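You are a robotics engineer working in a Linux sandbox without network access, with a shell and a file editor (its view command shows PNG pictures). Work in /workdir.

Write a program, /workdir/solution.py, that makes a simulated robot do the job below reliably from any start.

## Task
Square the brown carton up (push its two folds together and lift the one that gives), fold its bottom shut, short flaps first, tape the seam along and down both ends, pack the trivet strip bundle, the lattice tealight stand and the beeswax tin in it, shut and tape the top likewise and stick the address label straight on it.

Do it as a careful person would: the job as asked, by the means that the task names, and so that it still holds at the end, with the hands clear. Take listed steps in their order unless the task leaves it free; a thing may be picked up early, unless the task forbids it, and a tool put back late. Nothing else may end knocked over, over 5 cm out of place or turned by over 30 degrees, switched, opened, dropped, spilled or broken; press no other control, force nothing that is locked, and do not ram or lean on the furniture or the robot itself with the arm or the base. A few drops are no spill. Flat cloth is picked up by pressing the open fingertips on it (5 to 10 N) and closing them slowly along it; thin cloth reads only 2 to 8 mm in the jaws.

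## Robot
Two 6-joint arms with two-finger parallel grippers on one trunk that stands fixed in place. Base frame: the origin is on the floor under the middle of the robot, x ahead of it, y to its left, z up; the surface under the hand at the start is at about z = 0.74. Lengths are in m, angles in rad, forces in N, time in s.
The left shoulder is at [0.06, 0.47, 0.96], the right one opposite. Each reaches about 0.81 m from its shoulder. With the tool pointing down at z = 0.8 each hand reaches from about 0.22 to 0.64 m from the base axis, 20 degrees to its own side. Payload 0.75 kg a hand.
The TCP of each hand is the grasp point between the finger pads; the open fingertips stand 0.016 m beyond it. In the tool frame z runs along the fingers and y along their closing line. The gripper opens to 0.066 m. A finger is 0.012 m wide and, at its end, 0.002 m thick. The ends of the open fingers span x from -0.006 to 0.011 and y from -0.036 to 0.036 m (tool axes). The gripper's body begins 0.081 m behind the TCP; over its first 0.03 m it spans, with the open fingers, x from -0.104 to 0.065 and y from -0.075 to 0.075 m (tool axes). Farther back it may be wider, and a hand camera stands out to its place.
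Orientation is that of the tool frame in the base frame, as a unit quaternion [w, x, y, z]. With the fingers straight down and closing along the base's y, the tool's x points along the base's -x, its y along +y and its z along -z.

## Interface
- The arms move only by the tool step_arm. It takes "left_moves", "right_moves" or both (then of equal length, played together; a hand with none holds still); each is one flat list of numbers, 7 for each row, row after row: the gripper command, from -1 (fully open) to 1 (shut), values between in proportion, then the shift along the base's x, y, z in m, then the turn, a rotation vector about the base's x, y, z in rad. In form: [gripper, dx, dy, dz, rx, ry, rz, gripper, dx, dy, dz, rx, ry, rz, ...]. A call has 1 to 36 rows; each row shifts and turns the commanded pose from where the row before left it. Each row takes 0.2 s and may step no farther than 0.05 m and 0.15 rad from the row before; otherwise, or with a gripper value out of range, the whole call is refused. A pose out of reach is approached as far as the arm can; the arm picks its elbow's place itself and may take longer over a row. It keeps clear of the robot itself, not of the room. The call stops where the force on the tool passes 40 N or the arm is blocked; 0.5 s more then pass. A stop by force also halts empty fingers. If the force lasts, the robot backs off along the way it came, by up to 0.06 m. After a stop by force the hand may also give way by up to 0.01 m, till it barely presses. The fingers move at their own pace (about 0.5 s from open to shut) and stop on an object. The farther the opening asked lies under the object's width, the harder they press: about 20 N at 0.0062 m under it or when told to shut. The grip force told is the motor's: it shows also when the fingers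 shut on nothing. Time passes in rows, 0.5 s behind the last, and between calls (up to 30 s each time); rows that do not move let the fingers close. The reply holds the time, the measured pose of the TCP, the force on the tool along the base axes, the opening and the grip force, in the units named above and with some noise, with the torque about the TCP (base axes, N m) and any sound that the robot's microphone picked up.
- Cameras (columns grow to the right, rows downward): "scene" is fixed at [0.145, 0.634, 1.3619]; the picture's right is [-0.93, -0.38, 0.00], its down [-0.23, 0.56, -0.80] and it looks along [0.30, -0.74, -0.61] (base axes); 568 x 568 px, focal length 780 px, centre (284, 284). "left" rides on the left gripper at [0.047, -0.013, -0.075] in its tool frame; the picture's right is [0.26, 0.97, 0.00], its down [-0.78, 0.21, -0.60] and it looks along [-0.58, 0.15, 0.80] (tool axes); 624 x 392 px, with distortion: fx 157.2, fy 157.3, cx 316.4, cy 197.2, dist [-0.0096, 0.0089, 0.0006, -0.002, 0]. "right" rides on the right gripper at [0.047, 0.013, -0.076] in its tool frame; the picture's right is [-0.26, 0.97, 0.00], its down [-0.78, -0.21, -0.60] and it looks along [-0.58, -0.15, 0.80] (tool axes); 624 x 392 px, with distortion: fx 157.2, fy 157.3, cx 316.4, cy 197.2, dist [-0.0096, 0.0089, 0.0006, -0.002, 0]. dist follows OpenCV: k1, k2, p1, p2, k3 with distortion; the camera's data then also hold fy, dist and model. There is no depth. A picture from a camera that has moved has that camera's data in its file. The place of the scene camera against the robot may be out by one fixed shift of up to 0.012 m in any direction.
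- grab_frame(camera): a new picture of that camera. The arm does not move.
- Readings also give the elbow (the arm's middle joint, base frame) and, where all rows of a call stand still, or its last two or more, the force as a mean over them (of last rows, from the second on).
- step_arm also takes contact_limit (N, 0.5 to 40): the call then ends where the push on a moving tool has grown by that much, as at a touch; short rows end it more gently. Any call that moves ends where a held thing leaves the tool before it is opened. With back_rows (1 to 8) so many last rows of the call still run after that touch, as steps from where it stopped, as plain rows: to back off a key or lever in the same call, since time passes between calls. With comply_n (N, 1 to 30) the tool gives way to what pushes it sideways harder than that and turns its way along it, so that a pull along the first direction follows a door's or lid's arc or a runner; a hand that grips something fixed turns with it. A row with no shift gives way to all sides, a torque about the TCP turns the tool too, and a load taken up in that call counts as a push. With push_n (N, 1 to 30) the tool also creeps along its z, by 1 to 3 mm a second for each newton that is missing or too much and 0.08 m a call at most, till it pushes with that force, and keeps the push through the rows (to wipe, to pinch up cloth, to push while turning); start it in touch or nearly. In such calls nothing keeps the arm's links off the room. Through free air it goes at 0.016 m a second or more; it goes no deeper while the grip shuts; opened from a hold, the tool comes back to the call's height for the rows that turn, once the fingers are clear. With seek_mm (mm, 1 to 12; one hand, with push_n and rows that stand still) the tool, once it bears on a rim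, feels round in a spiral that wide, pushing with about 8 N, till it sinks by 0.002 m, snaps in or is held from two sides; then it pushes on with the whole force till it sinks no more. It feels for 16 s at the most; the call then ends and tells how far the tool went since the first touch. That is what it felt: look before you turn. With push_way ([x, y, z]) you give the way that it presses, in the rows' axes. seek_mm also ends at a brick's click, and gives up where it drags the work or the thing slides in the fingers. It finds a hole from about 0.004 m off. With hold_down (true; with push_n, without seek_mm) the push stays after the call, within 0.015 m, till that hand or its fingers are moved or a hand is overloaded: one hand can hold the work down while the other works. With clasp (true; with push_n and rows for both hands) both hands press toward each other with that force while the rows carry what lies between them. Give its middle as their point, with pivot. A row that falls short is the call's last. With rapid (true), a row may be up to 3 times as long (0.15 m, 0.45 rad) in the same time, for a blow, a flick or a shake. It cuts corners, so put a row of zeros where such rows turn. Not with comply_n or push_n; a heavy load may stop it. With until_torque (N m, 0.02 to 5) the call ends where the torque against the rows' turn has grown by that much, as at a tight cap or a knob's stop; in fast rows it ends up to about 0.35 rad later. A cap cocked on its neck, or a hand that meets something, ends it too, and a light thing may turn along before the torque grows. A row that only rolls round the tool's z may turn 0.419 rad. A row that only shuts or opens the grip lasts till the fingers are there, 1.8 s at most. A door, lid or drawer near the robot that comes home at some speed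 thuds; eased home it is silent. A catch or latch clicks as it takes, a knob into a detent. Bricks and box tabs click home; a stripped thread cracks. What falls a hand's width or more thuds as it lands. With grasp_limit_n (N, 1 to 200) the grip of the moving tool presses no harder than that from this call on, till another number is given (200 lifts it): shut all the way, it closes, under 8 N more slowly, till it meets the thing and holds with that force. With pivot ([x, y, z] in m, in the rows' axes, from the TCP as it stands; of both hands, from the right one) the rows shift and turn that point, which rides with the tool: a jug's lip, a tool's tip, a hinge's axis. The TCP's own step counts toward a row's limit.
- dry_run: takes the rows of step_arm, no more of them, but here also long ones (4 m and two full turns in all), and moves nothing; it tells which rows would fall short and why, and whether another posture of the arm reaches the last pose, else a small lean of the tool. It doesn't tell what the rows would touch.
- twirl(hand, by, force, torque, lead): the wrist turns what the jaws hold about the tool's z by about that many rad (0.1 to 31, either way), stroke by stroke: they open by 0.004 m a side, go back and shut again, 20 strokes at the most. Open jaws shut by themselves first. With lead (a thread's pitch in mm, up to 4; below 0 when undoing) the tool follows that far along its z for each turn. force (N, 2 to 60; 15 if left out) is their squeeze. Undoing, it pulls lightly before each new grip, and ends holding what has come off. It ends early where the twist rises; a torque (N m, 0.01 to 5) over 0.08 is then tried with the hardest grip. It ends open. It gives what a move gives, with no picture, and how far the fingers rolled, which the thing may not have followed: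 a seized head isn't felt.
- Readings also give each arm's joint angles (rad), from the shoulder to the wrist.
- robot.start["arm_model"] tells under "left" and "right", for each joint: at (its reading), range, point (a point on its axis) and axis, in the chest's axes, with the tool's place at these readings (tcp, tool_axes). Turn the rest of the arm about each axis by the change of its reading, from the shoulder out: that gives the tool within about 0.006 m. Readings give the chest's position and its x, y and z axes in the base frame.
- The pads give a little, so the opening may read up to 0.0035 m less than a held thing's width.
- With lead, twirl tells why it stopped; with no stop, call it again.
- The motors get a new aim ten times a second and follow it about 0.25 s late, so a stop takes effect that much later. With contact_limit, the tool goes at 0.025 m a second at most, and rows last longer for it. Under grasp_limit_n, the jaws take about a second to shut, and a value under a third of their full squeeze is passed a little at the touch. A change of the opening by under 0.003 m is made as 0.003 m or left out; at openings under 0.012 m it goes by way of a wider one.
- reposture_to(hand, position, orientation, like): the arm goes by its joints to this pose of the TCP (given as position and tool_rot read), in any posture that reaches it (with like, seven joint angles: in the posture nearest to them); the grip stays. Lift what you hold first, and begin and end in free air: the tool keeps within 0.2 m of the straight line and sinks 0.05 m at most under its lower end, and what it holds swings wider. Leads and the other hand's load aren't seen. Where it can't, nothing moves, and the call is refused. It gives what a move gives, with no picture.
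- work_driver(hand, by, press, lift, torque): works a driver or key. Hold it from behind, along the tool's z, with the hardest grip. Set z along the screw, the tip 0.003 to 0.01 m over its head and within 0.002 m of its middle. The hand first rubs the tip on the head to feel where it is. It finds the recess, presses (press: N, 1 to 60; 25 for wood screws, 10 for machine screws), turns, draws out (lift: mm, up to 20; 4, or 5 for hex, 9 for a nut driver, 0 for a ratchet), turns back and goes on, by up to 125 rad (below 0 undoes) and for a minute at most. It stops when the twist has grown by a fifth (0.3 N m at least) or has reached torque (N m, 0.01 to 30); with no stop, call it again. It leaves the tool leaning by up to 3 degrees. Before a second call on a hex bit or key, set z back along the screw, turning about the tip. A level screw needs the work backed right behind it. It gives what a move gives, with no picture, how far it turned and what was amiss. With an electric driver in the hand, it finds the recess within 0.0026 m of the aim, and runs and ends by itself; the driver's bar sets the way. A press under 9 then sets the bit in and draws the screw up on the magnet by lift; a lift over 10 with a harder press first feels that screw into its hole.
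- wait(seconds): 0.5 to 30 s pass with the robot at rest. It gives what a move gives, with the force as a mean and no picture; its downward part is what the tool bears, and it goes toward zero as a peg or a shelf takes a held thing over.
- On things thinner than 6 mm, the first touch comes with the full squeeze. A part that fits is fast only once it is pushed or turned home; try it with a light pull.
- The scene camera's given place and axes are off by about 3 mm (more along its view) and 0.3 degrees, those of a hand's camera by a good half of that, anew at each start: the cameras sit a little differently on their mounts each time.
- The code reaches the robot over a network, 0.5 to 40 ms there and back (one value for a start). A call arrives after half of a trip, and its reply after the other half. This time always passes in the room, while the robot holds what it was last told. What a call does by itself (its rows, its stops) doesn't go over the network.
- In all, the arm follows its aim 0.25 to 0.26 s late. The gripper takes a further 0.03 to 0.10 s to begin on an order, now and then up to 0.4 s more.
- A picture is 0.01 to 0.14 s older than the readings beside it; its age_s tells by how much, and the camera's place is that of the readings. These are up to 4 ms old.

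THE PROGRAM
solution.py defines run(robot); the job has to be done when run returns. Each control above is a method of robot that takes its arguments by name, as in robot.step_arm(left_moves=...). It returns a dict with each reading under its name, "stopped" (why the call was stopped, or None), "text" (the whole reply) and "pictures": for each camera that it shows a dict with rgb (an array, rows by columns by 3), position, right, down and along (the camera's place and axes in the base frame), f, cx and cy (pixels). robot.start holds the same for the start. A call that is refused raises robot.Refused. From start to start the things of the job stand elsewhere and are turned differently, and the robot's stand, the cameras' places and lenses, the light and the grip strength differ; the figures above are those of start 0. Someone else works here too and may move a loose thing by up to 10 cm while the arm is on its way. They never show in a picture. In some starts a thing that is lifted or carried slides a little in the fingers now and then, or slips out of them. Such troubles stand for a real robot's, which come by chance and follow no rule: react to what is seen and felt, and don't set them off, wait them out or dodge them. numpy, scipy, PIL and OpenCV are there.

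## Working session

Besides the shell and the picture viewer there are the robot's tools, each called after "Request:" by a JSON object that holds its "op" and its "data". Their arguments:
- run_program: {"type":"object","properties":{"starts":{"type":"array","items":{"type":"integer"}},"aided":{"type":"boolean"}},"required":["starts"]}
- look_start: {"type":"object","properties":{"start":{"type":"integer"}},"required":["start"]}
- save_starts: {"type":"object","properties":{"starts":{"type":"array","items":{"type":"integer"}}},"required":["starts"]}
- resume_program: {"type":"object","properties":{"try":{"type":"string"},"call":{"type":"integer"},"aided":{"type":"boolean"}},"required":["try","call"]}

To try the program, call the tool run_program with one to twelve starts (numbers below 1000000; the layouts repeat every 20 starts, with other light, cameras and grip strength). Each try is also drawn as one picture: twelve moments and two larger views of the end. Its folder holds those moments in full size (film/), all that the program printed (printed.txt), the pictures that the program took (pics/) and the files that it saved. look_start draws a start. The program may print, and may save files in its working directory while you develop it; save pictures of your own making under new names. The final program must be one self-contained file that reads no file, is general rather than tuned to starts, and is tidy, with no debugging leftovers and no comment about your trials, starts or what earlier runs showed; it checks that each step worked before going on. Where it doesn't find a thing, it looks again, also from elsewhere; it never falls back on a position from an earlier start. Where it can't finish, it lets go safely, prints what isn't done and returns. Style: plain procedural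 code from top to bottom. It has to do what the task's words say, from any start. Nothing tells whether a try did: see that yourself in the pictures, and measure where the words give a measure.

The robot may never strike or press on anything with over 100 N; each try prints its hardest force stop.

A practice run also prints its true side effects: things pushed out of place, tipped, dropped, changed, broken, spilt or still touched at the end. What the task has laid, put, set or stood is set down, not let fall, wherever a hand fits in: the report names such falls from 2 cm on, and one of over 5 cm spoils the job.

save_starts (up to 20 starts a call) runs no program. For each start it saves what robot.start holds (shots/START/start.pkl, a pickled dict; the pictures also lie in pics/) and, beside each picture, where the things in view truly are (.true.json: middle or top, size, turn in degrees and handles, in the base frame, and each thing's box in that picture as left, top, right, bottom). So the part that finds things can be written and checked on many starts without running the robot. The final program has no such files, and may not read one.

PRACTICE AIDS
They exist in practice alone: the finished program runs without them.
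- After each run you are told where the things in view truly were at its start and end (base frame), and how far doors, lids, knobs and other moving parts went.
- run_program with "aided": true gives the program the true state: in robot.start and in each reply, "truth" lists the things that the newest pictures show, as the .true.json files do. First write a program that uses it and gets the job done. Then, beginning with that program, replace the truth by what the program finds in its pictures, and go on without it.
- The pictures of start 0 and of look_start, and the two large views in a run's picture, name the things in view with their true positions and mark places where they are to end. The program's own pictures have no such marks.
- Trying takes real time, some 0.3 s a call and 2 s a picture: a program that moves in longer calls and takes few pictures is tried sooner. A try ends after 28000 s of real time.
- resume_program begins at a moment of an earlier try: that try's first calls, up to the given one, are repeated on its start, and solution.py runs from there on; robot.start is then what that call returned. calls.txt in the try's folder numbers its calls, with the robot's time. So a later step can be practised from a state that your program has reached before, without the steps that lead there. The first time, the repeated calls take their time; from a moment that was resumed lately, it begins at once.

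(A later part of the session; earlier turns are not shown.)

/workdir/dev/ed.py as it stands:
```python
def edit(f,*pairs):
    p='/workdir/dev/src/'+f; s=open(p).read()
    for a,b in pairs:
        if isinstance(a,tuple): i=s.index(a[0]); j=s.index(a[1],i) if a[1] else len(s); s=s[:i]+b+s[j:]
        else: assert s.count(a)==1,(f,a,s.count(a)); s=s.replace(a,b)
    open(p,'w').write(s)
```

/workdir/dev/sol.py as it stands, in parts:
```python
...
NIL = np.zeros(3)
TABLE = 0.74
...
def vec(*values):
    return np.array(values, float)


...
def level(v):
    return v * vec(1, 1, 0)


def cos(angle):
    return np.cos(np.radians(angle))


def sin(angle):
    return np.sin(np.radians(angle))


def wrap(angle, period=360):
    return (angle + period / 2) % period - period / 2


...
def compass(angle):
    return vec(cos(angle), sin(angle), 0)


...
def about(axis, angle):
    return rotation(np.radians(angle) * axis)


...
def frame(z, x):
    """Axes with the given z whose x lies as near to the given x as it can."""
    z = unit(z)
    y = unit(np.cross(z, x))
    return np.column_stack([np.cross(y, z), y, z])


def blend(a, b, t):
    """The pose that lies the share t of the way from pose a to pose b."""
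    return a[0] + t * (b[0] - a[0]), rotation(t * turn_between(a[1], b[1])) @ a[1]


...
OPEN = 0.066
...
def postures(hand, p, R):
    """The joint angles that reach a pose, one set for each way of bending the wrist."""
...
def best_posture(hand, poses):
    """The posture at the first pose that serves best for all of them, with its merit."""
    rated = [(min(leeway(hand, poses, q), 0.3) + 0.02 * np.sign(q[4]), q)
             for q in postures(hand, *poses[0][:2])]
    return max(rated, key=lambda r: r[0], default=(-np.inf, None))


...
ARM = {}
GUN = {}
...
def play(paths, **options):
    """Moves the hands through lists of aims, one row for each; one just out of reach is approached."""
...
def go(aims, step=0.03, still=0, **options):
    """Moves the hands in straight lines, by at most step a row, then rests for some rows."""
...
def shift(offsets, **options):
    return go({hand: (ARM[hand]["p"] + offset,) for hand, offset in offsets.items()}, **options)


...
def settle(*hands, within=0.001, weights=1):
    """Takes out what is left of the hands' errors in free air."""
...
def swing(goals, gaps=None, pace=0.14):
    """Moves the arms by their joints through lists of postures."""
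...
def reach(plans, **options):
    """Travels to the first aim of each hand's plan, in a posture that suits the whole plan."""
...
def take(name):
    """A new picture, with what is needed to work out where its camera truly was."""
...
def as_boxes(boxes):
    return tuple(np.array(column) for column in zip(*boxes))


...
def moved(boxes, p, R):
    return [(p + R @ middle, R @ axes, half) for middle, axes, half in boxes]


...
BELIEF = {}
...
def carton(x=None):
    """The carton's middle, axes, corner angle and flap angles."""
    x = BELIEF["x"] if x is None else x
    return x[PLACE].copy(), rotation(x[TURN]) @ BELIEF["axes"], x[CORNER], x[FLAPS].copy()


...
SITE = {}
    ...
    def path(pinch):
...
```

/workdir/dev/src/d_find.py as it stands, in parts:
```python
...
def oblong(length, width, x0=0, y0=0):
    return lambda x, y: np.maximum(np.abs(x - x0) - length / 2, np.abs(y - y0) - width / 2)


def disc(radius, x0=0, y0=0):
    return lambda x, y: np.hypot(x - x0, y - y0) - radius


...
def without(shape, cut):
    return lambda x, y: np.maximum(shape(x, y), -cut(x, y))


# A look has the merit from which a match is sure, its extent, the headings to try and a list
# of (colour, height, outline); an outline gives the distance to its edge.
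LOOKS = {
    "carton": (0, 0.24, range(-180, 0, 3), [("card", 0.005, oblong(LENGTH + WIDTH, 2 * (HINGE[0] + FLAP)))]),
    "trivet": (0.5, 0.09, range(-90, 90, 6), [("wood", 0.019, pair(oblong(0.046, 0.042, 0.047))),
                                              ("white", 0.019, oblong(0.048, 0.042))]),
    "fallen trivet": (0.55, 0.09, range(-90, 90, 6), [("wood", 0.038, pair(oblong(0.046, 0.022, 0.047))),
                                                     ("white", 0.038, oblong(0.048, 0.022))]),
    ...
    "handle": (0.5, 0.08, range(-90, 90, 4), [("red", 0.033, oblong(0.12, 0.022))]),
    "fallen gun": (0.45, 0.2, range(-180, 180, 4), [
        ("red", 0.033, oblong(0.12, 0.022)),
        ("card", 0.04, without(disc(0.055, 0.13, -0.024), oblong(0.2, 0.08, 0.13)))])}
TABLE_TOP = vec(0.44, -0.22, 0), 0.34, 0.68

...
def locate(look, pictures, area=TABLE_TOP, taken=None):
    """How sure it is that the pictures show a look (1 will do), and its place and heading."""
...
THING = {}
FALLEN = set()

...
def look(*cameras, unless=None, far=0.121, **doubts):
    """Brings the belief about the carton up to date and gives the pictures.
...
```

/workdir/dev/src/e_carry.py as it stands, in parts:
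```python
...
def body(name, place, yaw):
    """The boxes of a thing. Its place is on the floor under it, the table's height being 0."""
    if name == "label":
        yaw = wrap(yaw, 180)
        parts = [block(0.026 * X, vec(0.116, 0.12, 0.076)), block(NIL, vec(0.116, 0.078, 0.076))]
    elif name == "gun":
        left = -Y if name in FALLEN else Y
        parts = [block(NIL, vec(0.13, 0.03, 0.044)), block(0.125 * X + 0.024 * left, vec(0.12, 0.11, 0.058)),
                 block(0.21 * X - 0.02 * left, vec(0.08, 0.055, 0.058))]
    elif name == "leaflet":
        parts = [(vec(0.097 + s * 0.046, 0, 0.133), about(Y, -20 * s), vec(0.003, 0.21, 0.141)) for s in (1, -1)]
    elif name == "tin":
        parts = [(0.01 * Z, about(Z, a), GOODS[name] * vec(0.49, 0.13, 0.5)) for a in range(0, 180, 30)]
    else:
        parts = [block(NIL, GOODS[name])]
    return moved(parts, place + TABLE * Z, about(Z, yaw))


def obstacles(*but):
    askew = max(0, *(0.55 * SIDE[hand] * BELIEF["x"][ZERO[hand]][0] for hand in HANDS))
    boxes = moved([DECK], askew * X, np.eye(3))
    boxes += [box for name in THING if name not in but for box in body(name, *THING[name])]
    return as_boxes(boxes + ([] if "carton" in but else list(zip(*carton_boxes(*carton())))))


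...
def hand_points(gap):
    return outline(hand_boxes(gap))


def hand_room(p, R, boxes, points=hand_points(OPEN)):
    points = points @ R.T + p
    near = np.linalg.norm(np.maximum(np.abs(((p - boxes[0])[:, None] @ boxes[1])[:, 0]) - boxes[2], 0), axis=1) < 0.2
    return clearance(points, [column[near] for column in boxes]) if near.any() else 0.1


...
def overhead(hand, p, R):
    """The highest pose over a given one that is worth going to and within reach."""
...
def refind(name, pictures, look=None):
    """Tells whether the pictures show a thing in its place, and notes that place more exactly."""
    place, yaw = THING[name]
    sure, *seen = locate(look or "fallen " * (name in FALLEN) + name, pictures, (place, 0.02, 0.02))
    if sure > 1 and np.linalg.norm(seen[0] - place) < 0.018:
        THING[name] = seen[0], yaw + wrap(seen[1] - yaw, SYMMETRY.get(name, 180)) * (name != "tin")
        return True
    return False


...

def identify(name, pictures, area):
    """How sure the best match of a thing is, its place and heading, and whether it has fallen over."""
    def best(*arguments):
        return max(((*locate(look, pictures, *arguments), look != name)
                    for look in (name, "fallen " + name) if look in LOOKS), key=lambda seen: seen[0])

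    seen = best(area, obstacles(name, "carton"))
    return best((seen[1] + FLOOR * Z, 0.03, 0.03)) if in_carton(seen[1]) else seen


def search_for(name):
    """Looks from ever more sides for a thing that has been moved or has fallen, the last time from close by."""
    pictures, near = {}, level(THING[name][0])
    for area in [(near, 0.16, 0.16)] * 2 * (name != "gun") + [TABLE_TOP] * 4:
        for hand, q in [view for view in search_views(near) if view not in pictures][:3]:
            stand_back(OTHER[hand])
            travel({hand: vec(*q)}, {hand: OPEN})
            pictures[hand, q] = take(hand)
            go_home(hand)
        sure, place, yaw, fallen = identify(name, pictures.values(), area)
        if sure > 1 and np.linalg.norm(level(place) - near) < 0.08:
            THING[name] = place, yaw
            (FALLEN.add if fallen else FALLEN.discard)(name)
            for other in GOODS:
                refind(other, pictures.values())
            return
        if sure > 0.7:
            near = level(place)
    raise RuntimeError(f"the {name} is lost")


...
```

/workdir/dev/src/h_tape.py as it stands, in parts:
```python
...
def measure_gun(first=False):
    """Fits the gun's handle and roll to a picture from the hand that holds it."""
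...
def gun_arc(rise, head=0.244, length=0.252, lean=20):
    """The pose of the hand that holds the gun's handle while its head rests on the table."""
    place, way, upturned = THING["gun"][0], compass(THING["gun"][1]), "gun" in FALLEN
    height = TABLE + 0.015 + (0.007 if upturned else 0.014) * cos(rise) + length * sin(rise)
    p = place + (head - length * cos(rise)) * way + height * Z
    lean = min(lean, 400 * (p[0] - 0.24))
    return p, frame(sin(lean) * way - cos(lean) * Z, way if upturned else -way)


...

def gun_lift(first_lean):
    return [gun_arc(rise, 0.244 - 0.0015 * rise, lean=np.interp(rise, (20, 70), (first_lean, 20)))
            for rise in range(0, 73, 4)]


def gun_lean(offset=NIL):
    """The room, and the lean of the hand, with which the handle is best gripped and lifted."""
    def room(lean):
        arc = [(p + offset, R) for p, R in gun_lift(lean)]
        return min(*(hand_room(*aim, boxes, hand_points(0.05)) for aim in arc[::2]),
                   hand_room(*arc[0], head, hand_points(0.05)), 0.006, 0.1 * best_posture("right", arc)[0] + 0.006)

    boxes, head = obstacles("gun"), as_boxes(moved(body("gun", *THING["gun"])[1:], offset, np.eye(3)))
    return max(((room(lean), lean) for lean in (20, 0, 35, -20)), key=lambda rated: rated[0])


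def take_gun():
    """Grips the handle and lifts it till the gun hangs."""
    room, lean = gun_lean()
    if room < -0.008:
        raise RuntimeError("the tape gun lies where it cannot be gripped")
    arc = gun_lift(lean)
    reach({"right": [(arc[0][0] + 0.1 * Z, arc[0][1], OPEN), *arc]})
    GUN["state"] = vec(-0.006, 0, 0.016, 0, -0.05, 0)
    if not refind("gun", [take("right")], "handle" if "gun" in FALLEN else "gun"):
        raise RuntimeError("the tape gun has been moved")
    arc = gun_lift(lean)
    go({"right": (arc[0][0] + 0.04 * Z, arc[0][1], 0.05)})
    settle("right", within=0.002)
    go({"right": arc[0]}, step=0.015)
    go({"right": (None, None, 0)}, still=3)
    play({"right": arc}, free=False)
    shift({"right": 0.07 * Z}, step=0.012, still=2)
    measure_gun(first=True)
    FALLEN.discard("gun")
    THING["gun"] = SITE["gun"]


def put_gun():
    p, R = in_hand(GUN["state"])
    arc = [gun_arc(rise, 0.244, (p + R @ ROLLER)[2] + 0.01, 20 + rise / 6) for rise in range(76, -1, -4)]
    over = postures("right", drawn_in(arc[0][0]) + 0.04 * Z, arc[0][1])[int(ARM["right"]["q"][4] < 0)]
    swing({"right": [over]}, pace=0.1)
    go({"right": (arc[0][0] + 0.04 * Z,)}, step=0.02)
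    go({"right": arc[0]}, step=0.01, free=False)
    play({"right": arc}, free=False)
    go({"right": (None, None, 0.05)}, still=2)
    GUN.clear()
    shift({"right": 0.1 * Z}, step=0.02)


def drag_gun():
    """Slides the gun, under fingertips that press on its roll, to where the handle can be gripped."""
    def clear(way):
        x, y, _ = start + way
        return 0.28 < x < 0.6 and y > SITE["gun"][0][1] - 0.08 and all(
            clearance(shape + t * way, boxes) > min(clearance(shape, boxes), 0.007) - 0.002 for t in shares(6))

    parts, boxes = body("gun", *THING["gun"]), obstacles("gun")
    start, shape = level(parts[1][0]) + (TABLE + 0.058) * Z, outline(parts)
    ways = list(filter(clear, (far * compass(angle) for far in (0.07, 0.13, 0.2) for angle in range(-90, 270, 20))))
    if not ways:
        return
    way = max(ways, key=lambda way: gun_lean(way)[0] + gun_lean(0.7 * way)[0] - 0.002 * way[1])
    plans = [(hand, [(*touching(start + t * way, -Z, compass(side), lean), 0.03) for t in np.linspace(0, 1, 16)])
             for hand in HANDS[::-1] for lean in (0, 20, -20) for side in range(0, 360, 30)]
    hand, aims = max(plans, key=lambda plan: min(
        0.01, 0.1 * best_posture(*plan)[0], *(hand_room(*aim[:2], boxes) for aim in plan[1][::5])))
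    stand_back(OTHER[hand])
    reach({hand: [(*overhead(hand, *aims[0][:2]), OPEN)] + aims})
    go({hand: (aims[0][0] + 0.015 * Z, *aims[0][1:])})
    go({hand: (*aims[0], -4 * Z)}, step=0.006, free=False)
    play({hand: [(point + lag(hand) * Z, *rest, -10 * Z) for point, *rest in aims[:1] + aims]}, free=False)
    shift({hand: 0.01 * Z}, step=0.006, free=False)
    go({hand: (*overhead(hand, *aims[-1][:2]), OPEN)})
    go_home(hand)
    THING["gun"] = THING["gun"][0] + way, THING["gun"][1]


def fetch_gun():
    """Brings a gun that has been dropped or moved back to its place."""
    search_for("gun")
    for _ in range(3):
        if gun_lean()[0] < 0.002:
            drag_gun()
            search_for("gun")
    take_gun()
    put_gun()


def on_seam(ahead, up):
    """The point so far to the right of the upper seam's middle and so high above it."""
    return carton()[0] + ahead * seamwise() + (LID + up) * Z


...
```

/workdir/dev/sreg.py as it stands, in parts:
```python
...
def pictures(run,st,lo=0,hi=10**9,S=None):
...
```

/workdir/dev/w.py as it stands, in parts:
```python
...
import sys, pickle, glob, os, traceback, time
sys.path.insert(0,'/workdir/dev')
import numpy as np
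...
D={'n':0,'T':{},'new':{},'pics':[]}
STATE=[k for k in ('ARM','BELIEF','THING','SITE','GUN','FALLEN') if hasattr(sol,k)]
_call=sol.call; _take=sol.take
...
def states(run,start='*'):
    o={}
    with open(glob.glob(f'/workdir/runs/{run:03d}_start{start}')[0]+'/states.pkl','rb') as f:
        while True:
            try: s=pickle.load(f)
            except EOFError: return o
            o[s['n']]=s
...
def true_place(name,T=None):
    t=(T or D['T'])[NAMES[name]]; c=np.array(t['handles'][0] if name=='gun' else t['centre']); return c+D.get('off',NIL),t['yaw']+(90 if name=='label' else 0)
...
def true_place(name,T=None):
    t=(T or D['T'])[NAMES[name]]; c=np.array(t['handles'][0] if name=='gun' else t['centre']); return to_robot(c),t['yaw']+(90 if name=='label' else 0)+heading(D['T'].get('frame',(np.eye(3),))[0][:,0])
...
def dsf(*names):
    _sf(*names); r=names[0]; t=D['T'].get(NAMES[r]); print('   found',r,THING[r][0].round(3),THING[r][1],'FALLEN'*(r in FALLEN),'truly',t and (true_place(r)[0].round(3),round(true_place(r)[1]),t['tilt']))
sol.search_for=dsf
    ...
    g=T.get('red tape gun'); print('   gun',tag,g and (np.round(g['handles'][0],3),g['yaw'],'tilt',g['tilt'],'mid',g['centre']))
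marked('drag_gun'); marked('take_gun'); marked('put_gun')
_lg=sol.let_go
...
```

View /tmp/a.png

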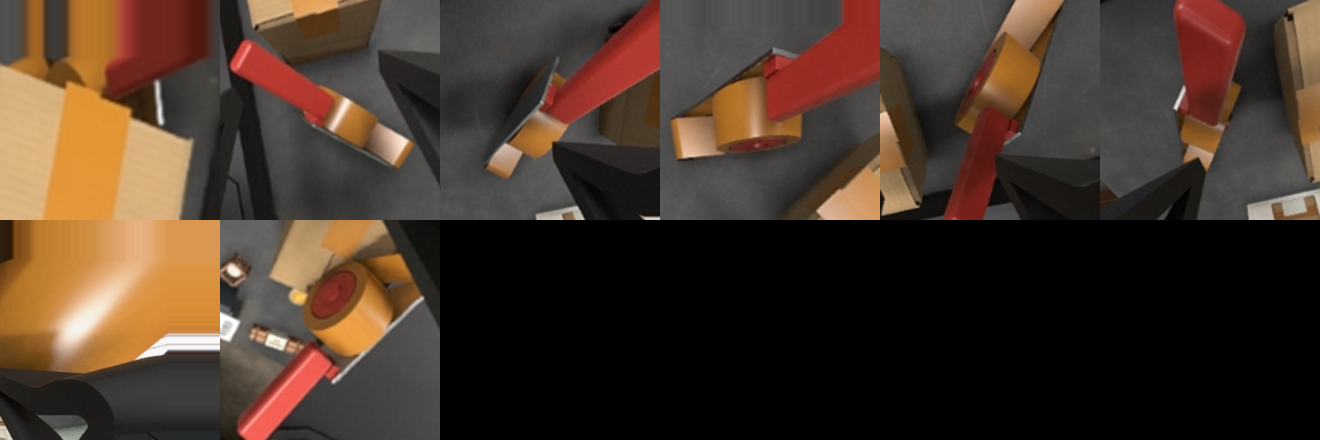

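```bash
cd /workdir && grep -n "FALLEN" dev/src/*.py dev/w.py | cut -c1-150; cat > /tmp/e5.py <<'EOF'
import sys; sys.path.insert(0,'/workdir/dev')
from ed import edit
edit('d_find.py',
('''        ("card", 0.04, without(disc(0.055, 0.13, -0.024), oblong(0.2, 0.08, 0.13)))])}''',
'''        ("card", 0.04, without(disc(0.055, 0.13, -0.024), oblong(0.2, 0.08, 0.13)))]),
    "standing gun": (0.35, 0.2, range(-180, 180, 6), [
        *[("red", 0.174 - 1.15 * x, oblong(0.03, 0.03, x)) for x in (-0.026, 0, 0.026)],
        ("card", 0.09, oblong(0.05, 0.048, 0.085)), ("card", 0.03, oblong(0.04, 0.048, 0.165))])}'''),
('FALLEN = set()','LIE = {}'))
edit('e_carry.py',
('left = -Y if name in FALLEN else Y','left = -Y if LIE.get(name) == "fallen gun" else Y'),
('look or "fallen " * (name in FALLEN) + name','look or LIE.get(name, name)'),
(('def identify(','    seen = best(area'),'''def identify(name, pictures, area):
    """How sure the best match of a thing is, its place and heading, and the way it lies."""
    def best(*arguments):
        return max(((*locate(look, pictures, *arguments), look) for look in LOOKS if look.split()[-1] == name),
                   key=lambda seen: seen[0])

'''),
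('sure, place, yaw, fallen = identify','sure, place, yaw, lie = identify'),
('''            THING[name] = place, yaw
            (FALLEN.add if fallen else FALLEN.discard)(name)
''','''            THING[name], LIE[name] = (place, yaw), lie
'''))
edit('h_tape.py',
('upturned = THING["gun"][0], compass(THING["gun"][1]), "gun" in FALLEN','upturned = THING["gun"][0], compass(THING["gun"][1]), LIE.get("gun") == "fallen gun"'),
(('def gun_lift(','def put_gun'),'''def gun_lift(lean):
    """The hand's poses as it lifts the gun till it hangs. One that stands on its roll is taken from behind."""
    if LIE.get("gun") != "standing gun":
        return [gun_arc(rise, 0.244 - 0.0015 * rise, lean=np.interp(rise, (20, 70), (lean, 20)))
                for rise in range(0, 73, 4)]
    place, way = THING["gun"][0], compass(THING["gun"][1])
    R = frame(cos(49) * way - sin(49) * Z, np.cross(way, Z))
    first = place + (TABLE + 0.168) * Z - 0.012 * R[:, 2], R @ about(Y, 20 - lean)
    return [blend(first, (place + 0.13 * way + (TABLE + 0.26) * Z, frame(-Z, R[:, 0])), t) for t in np.linspace(0, 1, 13)]


def before_grip(grip, far):
    p, R = grip
    return p + far * (-R[:, 2] if LIE.get("gun") == "standing gun" else Z), R


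def gun_lean(offset=NIL):
    """The room, and the lean of the hand, with which the handle is best gripped and lifted."""
    def room(lean):
        arc = [(p + offset, R) for p, R in gun_lift(lean)]
        return min(*(hand_room(*aim, boxes, hand_points(0.05)) for aim in arc[::2]), 0.2 * (arc[0][0][0] - 0.27),
                   hand_room(*arc[0], head, hand_points(0.05)), 0.006,
                   0.1 * best_posture("right", [before_grip(arc[0], 0.1), *arc])[0] + 0.006)

    boxes, head = obstacles("gun"), as_boxes(moved(body("gun", *THING["gun"])[1:], offset, np.eye(3)))
    return max(((room(lean), lean) for lean in (20, 0, 35, -20, 55)), key=lambda rated: rated[0])


def take_gun():
    """Grips the handle and lifts it till the gun hangs."""
    (room, lean), standing = gun_lean(), LIE.get("gun") == "standing gun"
    if room < -0.008:
        raise RuntimeError("the tape gun lies where it cannot be gripped")
    reach({"right": [(*before_grip(gun_lift(lean)[0], 0.1), OPEN), *gun_lift(lean)]})
    GUN["state"] = vec(-0.006, 0, 0.016, 0, -0.05, 0)
    if not standing and not refind("gun", [take("right")], "handle" if LIE.get("gun") == "fallen gun" else "gun"):
        raise RuntimeError("the tape gun has been moved")
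    arc = gun_lift(lean)
    go({"right": (*before_grip(arc[0], 0.08 if standing else 0.04), OPEN if standing else 0.05)})
    settle("right", within=0.002)
    go({"right": arc[0]}, step=0.015)
    go({"right": (None, None, 0)}, still=3)
    play({"right": arc}, free=False)
    shift({"right": 0.07 * Z}, step=0.012, still=2)
    measure_gun(first=True)
    THING["gun"], LIE["gun"] = SITE["gun"], "gun"


'''),
('''gun_lean(0.7 * way)[0] - 0.002 * way[1])''','''gun_lean(0.7 * way)[0]
              - 0.01 * np.linalg.norm(THING["gun"][0] + way - SITE["gun"][0]))'''),
('if gun_lean()[0] < 0.002:','if gun_lean()[0] < 0.002 and LIE["gun"] != "standing gun":'))
EOF
python3 /tmp/e5.py; dev/build; sed -i "s/'GUN','FALLEN')/'GUN','LIE')/; s/'FALLEN'\*(r in FALLEN)/LIE[r]/" dev/w.py; cat > /tmp/t10.py <<'EOF'
import sys; sys.path.insert(0,'/workdir/dev')
from sreg import *
def st(r,n):
    global S
    S=states(r,52); s=S[n]; BELIEF.update(s['BELIEF']); THING.clear(); THING.update(s['THING']); D['T']=s['T']; SITE.update(s['SITE'])
for r,lo,hi in ((101,456,490),(101,495,530),(101,290,308),(101,246,262),(99,424,434)):
    st(r,hi); P=pictures(r,52,lo,hi,S); c,yaw=true_place('gun'); print(r,len(P),c.round(3),round(yaw))
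    for k in (3,6,12):
        if k<=len(P)+2: t=time.time(); print('  ',k,[(l[:5],round(s,2),(1000*(p-c))[:2].round(),round(wrap(y-yaw))) for l in ('gun','fallen gun','standing gun') for s,p,y in [locate(l,P[:k],TABLE_TOP,obstacles('gun','carton'))]],round(time.time()-t,1))
st(101,490); LIE['gun']='standing gun'
for x,y in ((0.28,-0.33),(0.35,-0.36),(0.3,-0.45),(0.42,-0.45),(0.35,-0.6),(0.52,-0.55)):
    o=[]
    for yaw in range(-180,180,30):
        THING['gun']=vec(x,y,0),yaw; m,l=gun_lean(); o.append('%d/%d'%(max(m,-1)*1000,l))
    print(x,y,' '.join(o))
EOF
python3 /tmp/t10.py | sed 's/np.float64//g; s/array//g'
```

```text
dev/src/d_find.py:147:FALLEN = set()
dev/src/e_carry.py:21:        left = -Y if name in FALLEN else Y
dev/src/e_carry.py:133:    sure, *seen = locate(look or "fallen " * (name in FALLEN) + name, pictures, (place, 0.02, 0.02))
dev/src/e_carry.py:178:            (FALLEN.add if fallen else FALLEN.discard)(name)
dev/src/h_tape.py:37:    place, way, upturned = THING["gun"][0], compass(THING["gun"][1]), "gun" in FALLEN
dev/src/h_tape.py:73:    if not refind("gun", [take("right")], "handle" if "gun" in FALLEN else "gun"):
dev/src/h_tape.py:83:    FALLEN.discard("gun")
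dev/w.py:10:STATE=[k for k in ('ARM','BELIEF','THING','SITE','GUN','FALLEN') if hasattr(sol,k)]
dev/w.py:149:    _sf(*names); r=names[0]; t=D['T'].get(NAMES[r]); print('   found',r,THING[r][0].round(3),THING[r][1],'FALLEN'*(r in FALLEN),'truly',t
101 12 [ 0.279 -0.313  0.908] -42
   3 [('gun', (0.71), ([-30., 100.]), -44), ('falle', (0.96), ([34., 31.]), 5), ('stand', (1.76), ([ 3., -1.]), -1)] 8.9
   6 [('gun', (0.83), ([-30., 101.]), -46), ('falle', (0.99), ([-31., 130.]), -56), ('stand', (1.83), ([2., 0.]), -1)] 13.5
   12 [('gun', (0.43), ([-114.,   24.]), -47), ('falle', (0.86), ([506., 521.]), 78), ('stand', (1.74), ([0., 2.]), -1)] 17.4
101 12 [ 0.279 -0.313  0.908] -42
   3 [('gun', (0.74), ([-28.,  89.]), -33), ('falle', (0.95), ([ 10., -28.]), 28), ('stand', (1.97), ([1., 0.]), -1)] 8.5
   6 [('gun', (0.56), ([-60.,  75.]), -19), ('falle', (0.84), ([ 8., -9.]), 22), ('stand', (1.87), ([ 1., -2.]), -1)] 12.3
   12 [('gun', (0.37), ([-83.,  51.]), -6), ('falle', (0.85), ([ 278., -418.]), 7), ('stand', (1.8), ([ 1., -2.]), -1)] 15.7
101 7 [ 0.307 -0.289  0.761] 6
   3 [('gun', (0.93), ([-2., -2.]), 180), ('falle', (1.81), ([-1.,  0.]), 0), ('stand', (0.74), ([ 134., -425.]), -78)] 7.9
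   6 [('gun', (0.87), ([-2.,  1.]), 179), ('falle', (1.76), ([0., 1.]), -2), ('stand', (0.74), ([ 134., -425.]), -78)] 11.1
101 8 [ 0.41  -0.344  0.761] -89
   3 [('gun', (0.89), ([-9.,  4.]), -20), ('falle', (1.71), ([-2.,  4.]), -2), ('stand', (1.17), ([-48.,  39.]), -4)] 11.1
   6 [('gun', (0.86), ([-6.,  5.]), 0), ('falle', (1.78), ([-5.,  4.]), 0), ('stand', (0.72), ([-45.,  49.]), -5)] 15.2
99 4 [ 0.484 -0.337  0.761] -90
   3 [('gun', (0.85), ([-13.,   2.]), -18), ('falle', (1.8), ([-3., -1.]), 1), ('stand', (1.07), ([   4., -382.]), 15)] 7.8
   6 [('gun', (0.83), ([-4.,  5.]), 180), ('falle', (1.85), ([-2.,  0.]), 0), ('stand', (1.07), ([   4., -382.]), 15)] 9.2
0.28 -0.33 3/20 3/20 2/20 2/20 1/20 0/20 0/20 0/20 1/0 -12/55 -12/20 -12/20
0.35 -0.36 6/20 6/20 6/20 6/20 6/20 6/20 6/20 6/20 6/-20 -12/20 -12/0 6/20
0.3 -0.45 6/20 6/20 6/20 5/20 5/20 4/20 4/20 4/0 -12/35 -12/20 -12/20 6/20
0.42 -0.45 3/-20 6/35 6/20 6/20 6/20 6/20 6/20 6/-20 -12/20 -12/20 -1/20 6/0
0.35 -0.6 6/20 6/20 6/20 6/20 6/20 6/20 6/0 -12/0 -12/20 -11/0 6/20 6/0
0.52 -0.55 -1000/20 6/55 6/35 6/20 -1000/20 -1000/20 -1000/20 -1000/20 -12/35 -12/20 6/0 -1000/20
```

```bash
cd /workdir && sed -i 's/"standing gun": (0.35/"standing gun": (0.42/' dev/src/d_find.py && dev/build && sed -i 's/drop_trials(.*/drop_trials([140,22,98,30,158,104,12,148,170,137,33,95])/' solution.py; cat solution.py; cat > dev/g <<'EOF'
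#!/bin/bash
/workdir/dev/f $1 $2 | grep -v "Trying again as test\|MARK search_for\|MARK fetch\|MARK take\|MARK put\|RETRY.*follow' 297\]$" | sed 's/the readings are from.*//; s/step_arm //' | cut -c1-150
EOF
chmod +x dev/g
```

```text
import sys; sys.path.insert(0,'/workdir/dev')
from w import *
def main(robot):
    restore(robot,98,180,52); D['loud']=0
    drop_trials([140,22,98,30,158,104,12,148,170,137,33,95])
run=guard(main)
```

Request:
{"op": "resume_program", "data": {"try": "098_start52", "call": 180, "aided": true}}

```text
start 52: the program ran to its end; ended at 1213 s after 276 calls; force stops 0; side effects: order gun is still touched; picture: runs/102_start52/film.png
truly, at the start (base frame, m): trivet strip bundle middle [0.266, 0.237, 0.749], turned 9.0 degrees; brown carton inside top [0.321, -0.133, 0.813], turned -100.0 degrees; lattice tealight stand middle [0.446, 0.078, 0.76], turned -22.0 degrees; beeswax tin middle [0.318, 0.063, 0.75], turned 94.0 degrees; address label middle [0.44, 0.2, 0.815], turned -90.0 degrees; brown carton back wall middle [0.341, -0.279, 0.751], turned to 178.0 degrees (shut 90.0, open 0.0); brown carton left wall middle [0.37, -0.106, 0.748], turned to 2.0 degrees (shut 90.0, open 0.0); brown carton front top flap middle [0.45, -0.156, 0.742], turned to 0.0 degrees (shut 90.0, open 0.0); brown carton back top flap middle [0.426, -0.294, 0.751], turned to 0.0 degrees (shut 90.0, open 0.0); brown carton left top flap middle [0.452, -0.12, 0.748], turned to 0.0 degrees (shut 90.0, open 0.0); brown carton front bottom flap middle [0.279, -0.126, 0.742], turned to 0.0 degrees (shut 90.0, open 0.0); brown carton back bottom flap middle [0.256, -0.264, 0.751], turned to 0.0 degrees (shut 90.0, open 0.0);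 brown carton left bottom flap middle [0.289, -0.092, 0.748], turned to 0.0 degrees (shut 90.0, open 0.0); leaflet middle [0.654, -0.17, 0.873], turned -90.0 degrees; label feeder middle [0.466, 0.2, 0.777], turned -90.0 degrees; red tape gun middle [0.369, -0.506, 0.769], turned 10.0 degrees
truly, at the end (base frame, m): brown carton middle [0.394, -0.14, 0.861], turned 92.0 degrees; trivet strip bundle middle [0.266, 0.237, 0.749], turned 9.0 degrees; brown carton inside top [0.322, -0.142, 0.906], turned 92.0 degrees; lattice tealight stand middle [0.446, 0.078, 0.76], turned -22.0 degrees; beeswax tin middle [0.281, 0.071, 0.75], turned 63.0 degrees; address label middle [0.44, 0.2, 0.815], turned -90.0 degrees; brown carton left bottom flap middle [0.325, -0.212, 0.908], turned to 90.0 degrees (shut 90.0, open 0.0); brown carton left wall middle [0.325, -0.248, 0.861], turned to 88.5 degrees (shut 90.0, open 0.0); brown carton front bottom flap middle [0.358, -0.141, 0.912], turned to 90.3 degrees (shut 90.0, open 0.0); label feeder middle [0.466, 0.2, 0.777], turned -90.0 degrees; brown carton back bottom flap middle [0.285, -0.14, 0.912], turned to 90.3 degrees (shut 90.0, open 0.0); red tape gun middle [0.277, -0.295, 0.809], turned -42.0 degrees; leaflet middle [0.654, -0.17, 0.873], turned -90.0 degrees; brown carton right bottom flap middle [0.319, -0.07, 0.908], turned to 90.0 degrees (shut 90.0, open 0.0); brown carton back wall middle [0.25, -0.141, 0.861], turned to 91.5 degrees (shut 90.0, open 0.0)
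truly, parts that move: brown carton back wall turns from 90 (shut) to 0 (open) degrees: 178 at the start, 91.4 to 178 on the way, 91.5 at the end; brown carton left wall turns from 90 (shut) to 0 (open) degrees: 2 at the start, 2 to 88.5 on the way, 88.5 at the end; brown carton front top flap turns from 90 (shut) to 0 (open) degrees: 0 at the start, 0 to 1.3 on the way, 1.1 at the end; brown carton back top flap turns from 90 (shut) to 0 (open) degrees: 0 at the start, -0.2 to 0.7 on the way, 0 at the end; brown carton left top flap turns from 90 (shut) to 0 (open) degrees: 0 at the start, 0 to 0 on the way, -0 at the end; brown carton front bottom flap turns from 90 (shut) to 0 (open) degrees: 0 at the start, 0 to 90.4 on the way, 90.3 at the end; brown carton back bottom flap turns from 90 (shut) to 0 (open) degrees: 0 at the start, 0 to 90.3 on the way, 90.3 at the end; brown carton left bottom flap turns from 90 (shut) to 0 (open) degrees: 0 at the start, 0 to 90 on the way, 90 at the end
```

```bash
cd /workdir && dev/g 102 52
```

```text
DROP 140 tape_half row 1 of 7 call 225 at [0.33 -0.49 1.08]
 gun [0.206 -0.24 0.84 ] -39.0 'tilt' 90 'mid' [0.276 -0.297 0.809]
 found gun [0.209 -0.222 0 ] -37 standing gun truly [0.206 -0.239 0.84 ] -39 90
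Trying again as the tape gun lies where it cannot be gripped.
 RETRY at call 260 ['recover' 2282 'fetch_gun' 1921 'take_gun' 1856]
 gun [0.207 -0.24 0.84 ] -39.0 'tilt' 90 'mid' [0.276 -0.296 0.809]
 found gun [0.198 -0.245 0 ] -32 standing gun truly [0.206 -0.238 0.84 ] -40 90
Trying again as the tape gun lies where it cannot be gripped.
 RETRY at call 311 ['recover' 2282 'fetch_gun' 1921 'take_gun' 1856]
 gun [0.207 -0.239 0.84 ] -40.0 'tilt' 90 'mid' [0.276 -0.296 0.809]
 found gun [0.555 -0.805 0 ] -90 fallen gun truly [0.207 -0.236 0.84 ] -40 90
MARK drag_gun call 365 t 887.1
 found gun [0.2 -0.244 0 ] -33 standing gun truly [0.208 -0.235 0.839] -41 90
Trying again as the tape gun lies where it cannot be gripped.
 RETRY at call 401 ['recover' 2282 'fetch_gun' 1921 'take_gun' 1856]
 gun [0.209 -0.236 0.839] -41.0 'tilt' 90 'mid' [0.277 -0.295 0.809]
FAILED 140 the gun is lost
```

View /workdir/runs/102_start52/film.png

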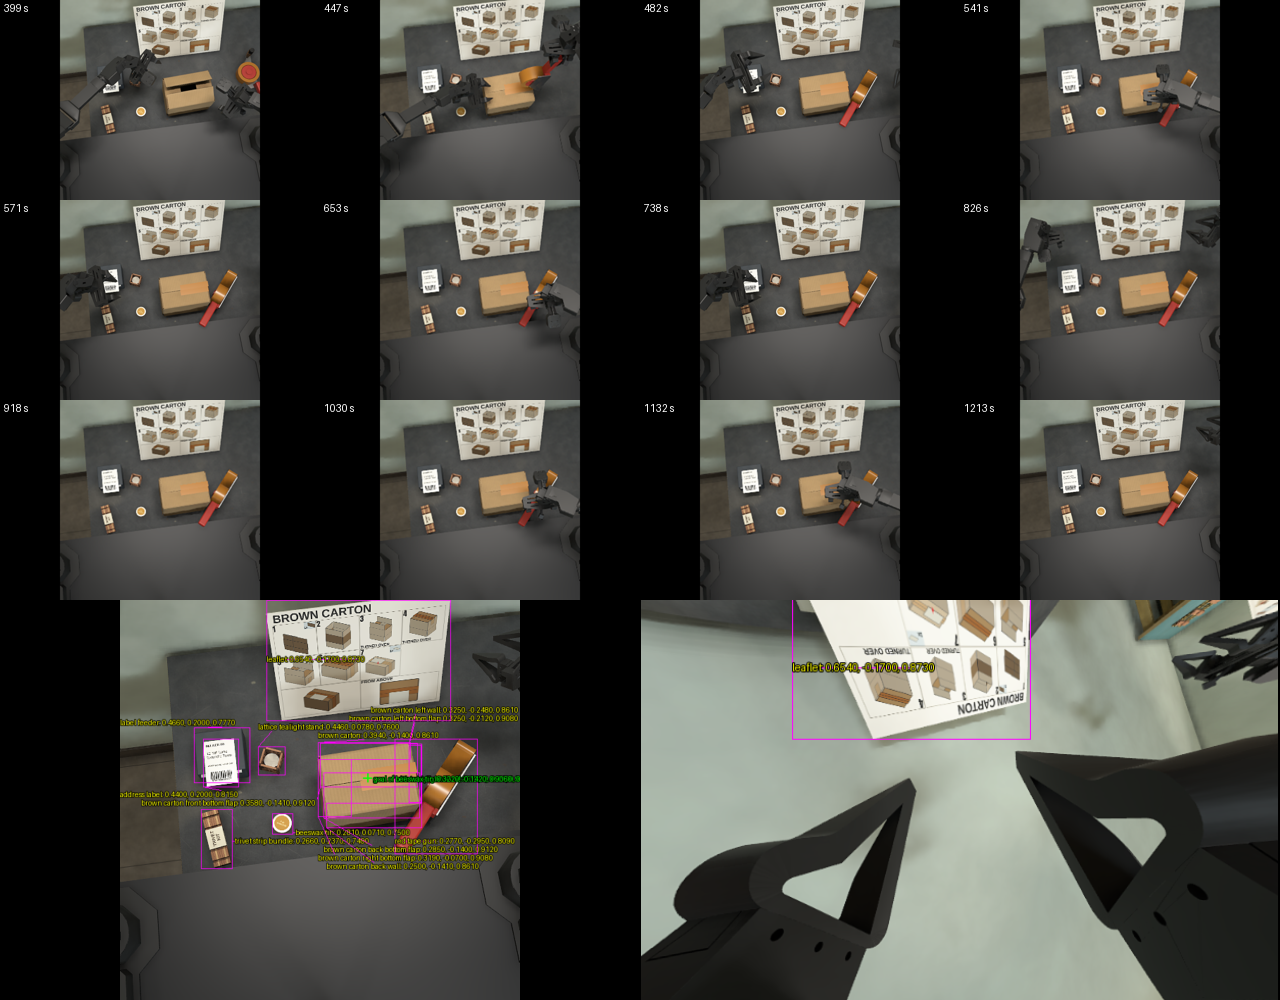

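```bash
cd /workdir && cat > /tmp/e6.py <<'EOF'
import sys; sys.path.insert(0,'/workdir/dev')
from ed import edit
edit('d_find.py',
(('''    "standing gun": (''','TABLE_TOP ='),'''    **{look: (0.45, 0.2, range(-180, 180, 6), on_roll(tilt)) for look, tilt in ON_ROLL.items()}}
'''),
('"fallen gun": (0.45','"fallen gun": (0.55'),
('''# A look has the merit''','''def raised_handle(tilt, along):
    """A point of the handle, so far from its middle toward the head, when the gun stands on its roll."""
    return vec(along * cos(tilt), 0, 0.053 + (0.13 - along) * sin(tilt) + 0.026 * cos(tilt))


def on_roll(tilt):
    handle = [raised_handle(tilt, along) for along in (-0.04, 0, 0.04)]
    return [*[("red", z + 0.007, oblong(0.04 * cos(tilt) + 0.004, 0.03, x)) for x, _, z in handle],
            ("card", 0.095, oblong(0.06, 0.048, 0.01 + 0.13 * cos(tilt) - 0.026 * sin(tilt)))]


ON_ROLL = {f"gun at {tilt} degrees": tilt for tilt in (-5, 12, 30, 49)}

# A look has the merit'''))
edit('e_carry.py',
('if look.split()[-1] == name','if name in look.split()'),
('''    for area in [(near, 0.16, 0.16)] * 2 * (name != "gun") + [TABLE_TOP] * 4:''',
'''    areas = [(near, 0.16, 0.16)] * 2 + [TABLE_TOP] * 3
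    if name == "gun":
        areas = [(vec(0.4, SITE["gun"][0][1] + 0.22, 0), 0.24, 0.35)] * 4
    for area in areas:'''))
edit('h_tape.py',
(('def gun_lift(','def put_gun'),'''def gun_lift(first_lean):
    return [gun_arc(rise, 0.244 - 0.0015 * rise, lean=np.interp(rise, (20, 70), (first_lean, 20)))
            for rise in range(0, 73, 4)]


def gun_lean(offset=NIL):
    """The room, and the lean of the hand, with which the handle is best gripped and lifted."""
    def room(lean):
        arc = [(p + offset, R) for p, R in gun_lift(lean)]
        return min(*(hand_room(*aim, boxes, hand_points(0.05)) for aim in arc[::2]), 0.2 * (arc[0][0][0] - 0.27),
                   hand_room(*arc[0], head, hand_points(0.05)), 0.006, 0.1 * best_posture("right", arc)[0] + 0.006)

    boxes, head = obstacles("gun"), as_boxes(moved(body("gun", *THING["gun"])[1:], offset, np.eye(3)))
    return max(((room(lean), lean) for lean in (20, 0, 35, -20)), key=lambda rated: rated[0])


def take_gun():
    """Grips the handle and lifts it till the gun hangs."""
    room, lean = gun_lean()
    arc = gun_lift(lean)
    if room < -0.008:
        raise RuntimeError("the tape gun lies where it cannot be gripped")
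    reach({"right": [(arc[0][0] + 0.1 * Z, arc[0][1], OPEN), *arc]})
    GUN["state"] = vec(-0.006, 0, 0.016, 0, -0.05, 0)
    if not refind("gun", [take("right")], "handle" if LIE.get("gun") == "fallen gun" else "gun"):
        raise RuntimeError("the tape gun has been moved")
    arc = gun_lift(lean)
    go({"right": (arc[0][0] + 0.04 * Z, arc[0][1], 0.05)})
    settle("right", within=0.002)
    go({"right": arc[0]}, step=0.015)
    go({"right": (None, None, 0)}, still=3)
    play({"right": arc}, free=False)
    shift({"right": 0.07 * Z}, step=0.012, still=2)
    measure_gun(first=True)
    THING["gun"], LIE["gun"] = SITE["gun"], "gun"


'''),
(('def fetch_gun():','def on_seam'),'''def lay_gun_flat():
    """Takes a gun that stands on its roll by the handle and lays it on its side, right of the carton."""
    def lift(along, lean, slant, side):
        grip = place + about(Z, yaw) @ raised_handle(ON_ROLL[LIE["gun"]], along) + (TABLE - 0.006) * Z
        R = about(way, slant) @ frame(sin(lean) * way - cos(lean) * Z, side * way)
        high = level(place) + 0.1 * way + (TABLE + 0.34) * Z, frame(-Z, side * way)
        return [(grip - 0.07 * R[:, 2], R), *[blend((grip, R), high, t) for t in np.linspace(0, 1, 16)]]

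    def merit(choice):
        room = min(hand_room(*aim, boxes) for aim in lift(*choice)[:5])
        return min(room, 0.015, 0.1 * best_posture("right", lift(*choice))[0]) - 0.0001 * np.abs(choice[1:3]).sum()

    def laid(lean, back=0.0):
        R = frame(sin(lean) * Y - cos(lean) * Z, -X)
        return vec(0.35, -0.41, TABLE + 0.05) - (0.25 + back) * R[:, 2], R

    (place, yaw), boxes, way = THING["gun"], obstacles("gun"), compass(THING["gun"][1])
    aims = lift(*max(itertools.product((0, 0.025, -0.025), (0, 25, -25), (0, 18, -18), (1, -1)), key=merit))
    reach({"right": [(*overhead("right", *aims[0]), OPEN), *aims]})
    go({"right": aims[0]})
    settle("right", within=0.002)
    go({"right": aims[1]}, step=0.012, free=False)
    go({"right": (None, None, 0)}, still=3)
    play({"right": aims[1:]}, free=False)
    go({"right": (laid(0, 0.04)[0],)}, step=0.02)
    swing({"right": [postures("right", *laid(0, 0.04))[0]]}, pace=0.1)
    play({"right": [laid(lean) for lean in range(0, 61, 4)]}, free=False)
    go({"right": (None, None, 0.045)}, still=3)
    go({"right": laid(60, 0.11)}, step=0.015)
    THING["gun"] = level(laid(90)[0]), 90


def fetch_gun():
    """Brings a gun that has been dropped or moved back to its place."""
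    for _ in range(4):
        search_for("gun")
        if LIE["gun"] in ON_ROLL:
            lay_gun_flat()
        elif gun_lean()[0] > 0.002 or not drag_gun():
            take_gun()
            return put_gun()
    raise RuntimeError("the tape gun could not be brought back")


'''),
('''    if not ways:
        return
''','''    if not ways:
        return False
'''),
('''    THING["gun"] = THING["gun"][0] + way, THING["gun"][1]
''','''    THING["gun"] = THING["gun"][0] + way, THING["gun"][1]
    return True
'''),
('to where the handle can be gripped."""','to where the handle can be gripped, if it can."""'))
EOF
python3 /tmp/e6.py; dev/build; sed -i "s/^marked('drag_gun');/marked('drag_gun'); marked('lay_gun_flat');/" dev/w.py; cat > /tmp/t10.py <<'EOF'
import sys; sys.path.insert(0,'/workdir/dev')
from sreg import *
def st(r,n):
    global S
    S=states(r,52); s=S[n]; BELIEF.update(s['BELIEF']); THING.clear(); THING.update(s['THING']); D['T']=s['T']; SITE.update(s['SITE']); ARM.update(s['ARM'])
class Stop(Exception): pass
def stop(plans,**k):
    a=plans['right']; print('     grip',a[2][0].round(3),a[2][1][:,2].round(2),'room',round(1000*min(hand_room(*x[:2],obstacles('gun')) for x in a[1:6])),best_posture('right',a)[0]); raise Stop
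sol.reach=stop
for r,lo,hi in ((101,456,490),(101,495,530),(102,240,260),(102,275,311),(102,325,345),(101,290,308),(101,246,262),(99,424,434)):
    st(r,hi); P=pictures(r,52,lo,hi,S); c,yaw=true_place('gun'); print(r,len(P),c.round(3),round(yaw))
    for k in (3,6):
        if k<=len(P)+2:
            t=time.time(); A=(vec(0.4, SITE["gun"][0][1] + 0.22, 0), 0.24, 0.35); F=sorted([(*locate(l,P[:k],A,obstacles('gun','carton')),l) for l in LOOKS if 'gun' in l],key=lambda f:-f[0])
            print('  ',k,[(l[:9],round(s,2),(1000*(p-c))[:2].round(),round(wrap(y-yaw))) for s,p,y,l in F[:3]],round(time.time()-t))
    THING['gun']=F[0][1:3]; LIE['gun']=F[0][3]
    if F[0][3] in ON_ROLL:
        try: sol.lay_gun_flat()
        except Stop: pass
EOF
python3 /tmp/t10.py | sed 's/np.float64//g; s/array//g'
```

```text
101 12 [ 0.279 -0.313  0.908] -42
   3 [('gun at 49', (1.27), ([ 3., -5.]), 0), ('gun at 30', (1.21), ([1., 1.]), -2), ('gun at 12', (0.85), ([-13.,  -1.]), 7)] 15
   6 [('gun at 49', (1.39), ([-2.,  3.]), 0), ('gun at 30', (1.25), ([ 2., -4.]), 3), ('gun at 12', (0.97), ([-12.,  -5.]), 9)] 23
     grip [ 0.277 -0.31   0.902] [ 0.  0. -1.] room 20 0.32
101 12 [ 0.279 -0.313  0.908] -42
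   3 [('gun at 49', (1.59), ([0., 0.]), -1), ('gun at 30', (1.16), ([-1.,  4.]), -2), ('gun at 12', (0.96), ([ 20., -26.]), -10)] 15
   6 [('gun at 49', (1.47), ([-3.,  2.]), -1), ('gun at 30', (1.18), ([2., 1.]), -4), ('gun at 12', (0.84), ([-3., 11.]), -6)] 24
     grip [ 0.276 -0.311  0.902] [ 0.  0. -1.] room 21 0.32
102 6 [ 0.206 -0.239  0.84 ] -39
   3 [('gun at -5', (1.1), ([16., 20.]), -10), ('gun', (0.95), ([-30., 191.]), -49), ('gun at 30', (0.95), ([ 27., -93.]), 141)] 14
   6 [('gun at 12', (1.38), ([10., -5.]), -1), ('gun at 30', (1.25), ([ 3., 10.]), -4), ('gun at 49', (1.21), ([-7., 24.]), -10)] 19
     grip [ 0.235 -0.26   0.834] [ 0.  0. -1.] room -2 0.32
102 12 [ 0.206 -0.238  0.84 ] -40
   3 [('gun at 49', (1.28), ([ 30., -87.]), 148), ('gun at 30', (1.19), ([ 16., -52.]), 150), ('gun at -5', (1.15), ([15., 10.]), -6)] 14
   6 [('gun at 49', (1.04), ([  9., -34.]), 160), ('gun at 12', (0.99), ([ 17., -17.]), 1), ('gun at 30', (0.95), ([ 25., -39.]), 7)] 21
     grip [ 0.223 -0.286  0.921] [ 0.27  0.15 -0.95] room 14 0.32
102 7 [ 0.207 -0.237  0.84 ] -40
   3 [('gun at 12', (0.97), ([ 22., -20.]), 0), ('gun at -5', (0.96), ([9., 0.]), -2), ('gun at 49', (0.95), ([ 30., -33.]), 172)] 16
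   6 [('gun at 49', (1.0), ([ 18., -42.]), 162), ('gun at 12', (0.92), ([ 20., -21.]), 1), ('gun at -5', (0.86), ([13., -5.]), -2)] 22
     grip [ 0.234 -0.293  0.921] [ 0.  0. -1.] room 14 0.32
101 7 [ 0.307 -0.289  0.761] 6
   3 [('fallen gu', (1.48), ([-1.,  0.]), 0), ('gun', (0.93), ([-2., -2.]), 180), ('gun at -5', (0.92), ([-19., -10.]), -23)] 15
   6 [('fallen gu', (1.44), ([0., 1.]), -2), ('gun', (0.87), ([-2.,  1.]), 179), ('gun at -5', (0.76), ([-12.,  -4.]), -20)] 21
101 8 [ 0.41  -0.344  0.761] -89
   3 [('fallen gu', (1.4), ([-2.,  4.]), -2), ('gun at 49', (1.1), ([-48.,  52.]), 19), ('gun at -5', (1.04), ([-16.,   0.]), 180)] 20
   6 [('fallen gu', (1.46), ([-5.,  4.]), 0), ('gun', (0.86), ([-6.,  5.]), 0), ('gun at -5', (0.85), ([-16.,  -1.]), 178)] 28
99 4 [ 0.484 -0.337  0.761] -90
   3 [('fallen gu', (1.47), ([-3., -1.]), 1), ('gun', (0.85), ([-13.,   2.]), -18), ('gun at 49', (0.72), ([-41., -42.]), 150)] 16
   6 [('fallen gu', (1.51), ([-2.,  0.]), 0), ('gun', (0.83), ([-4.,  6.]), 1), ('gun at -5', (0.68), ([-11.,   5.]), -20)] 20
```

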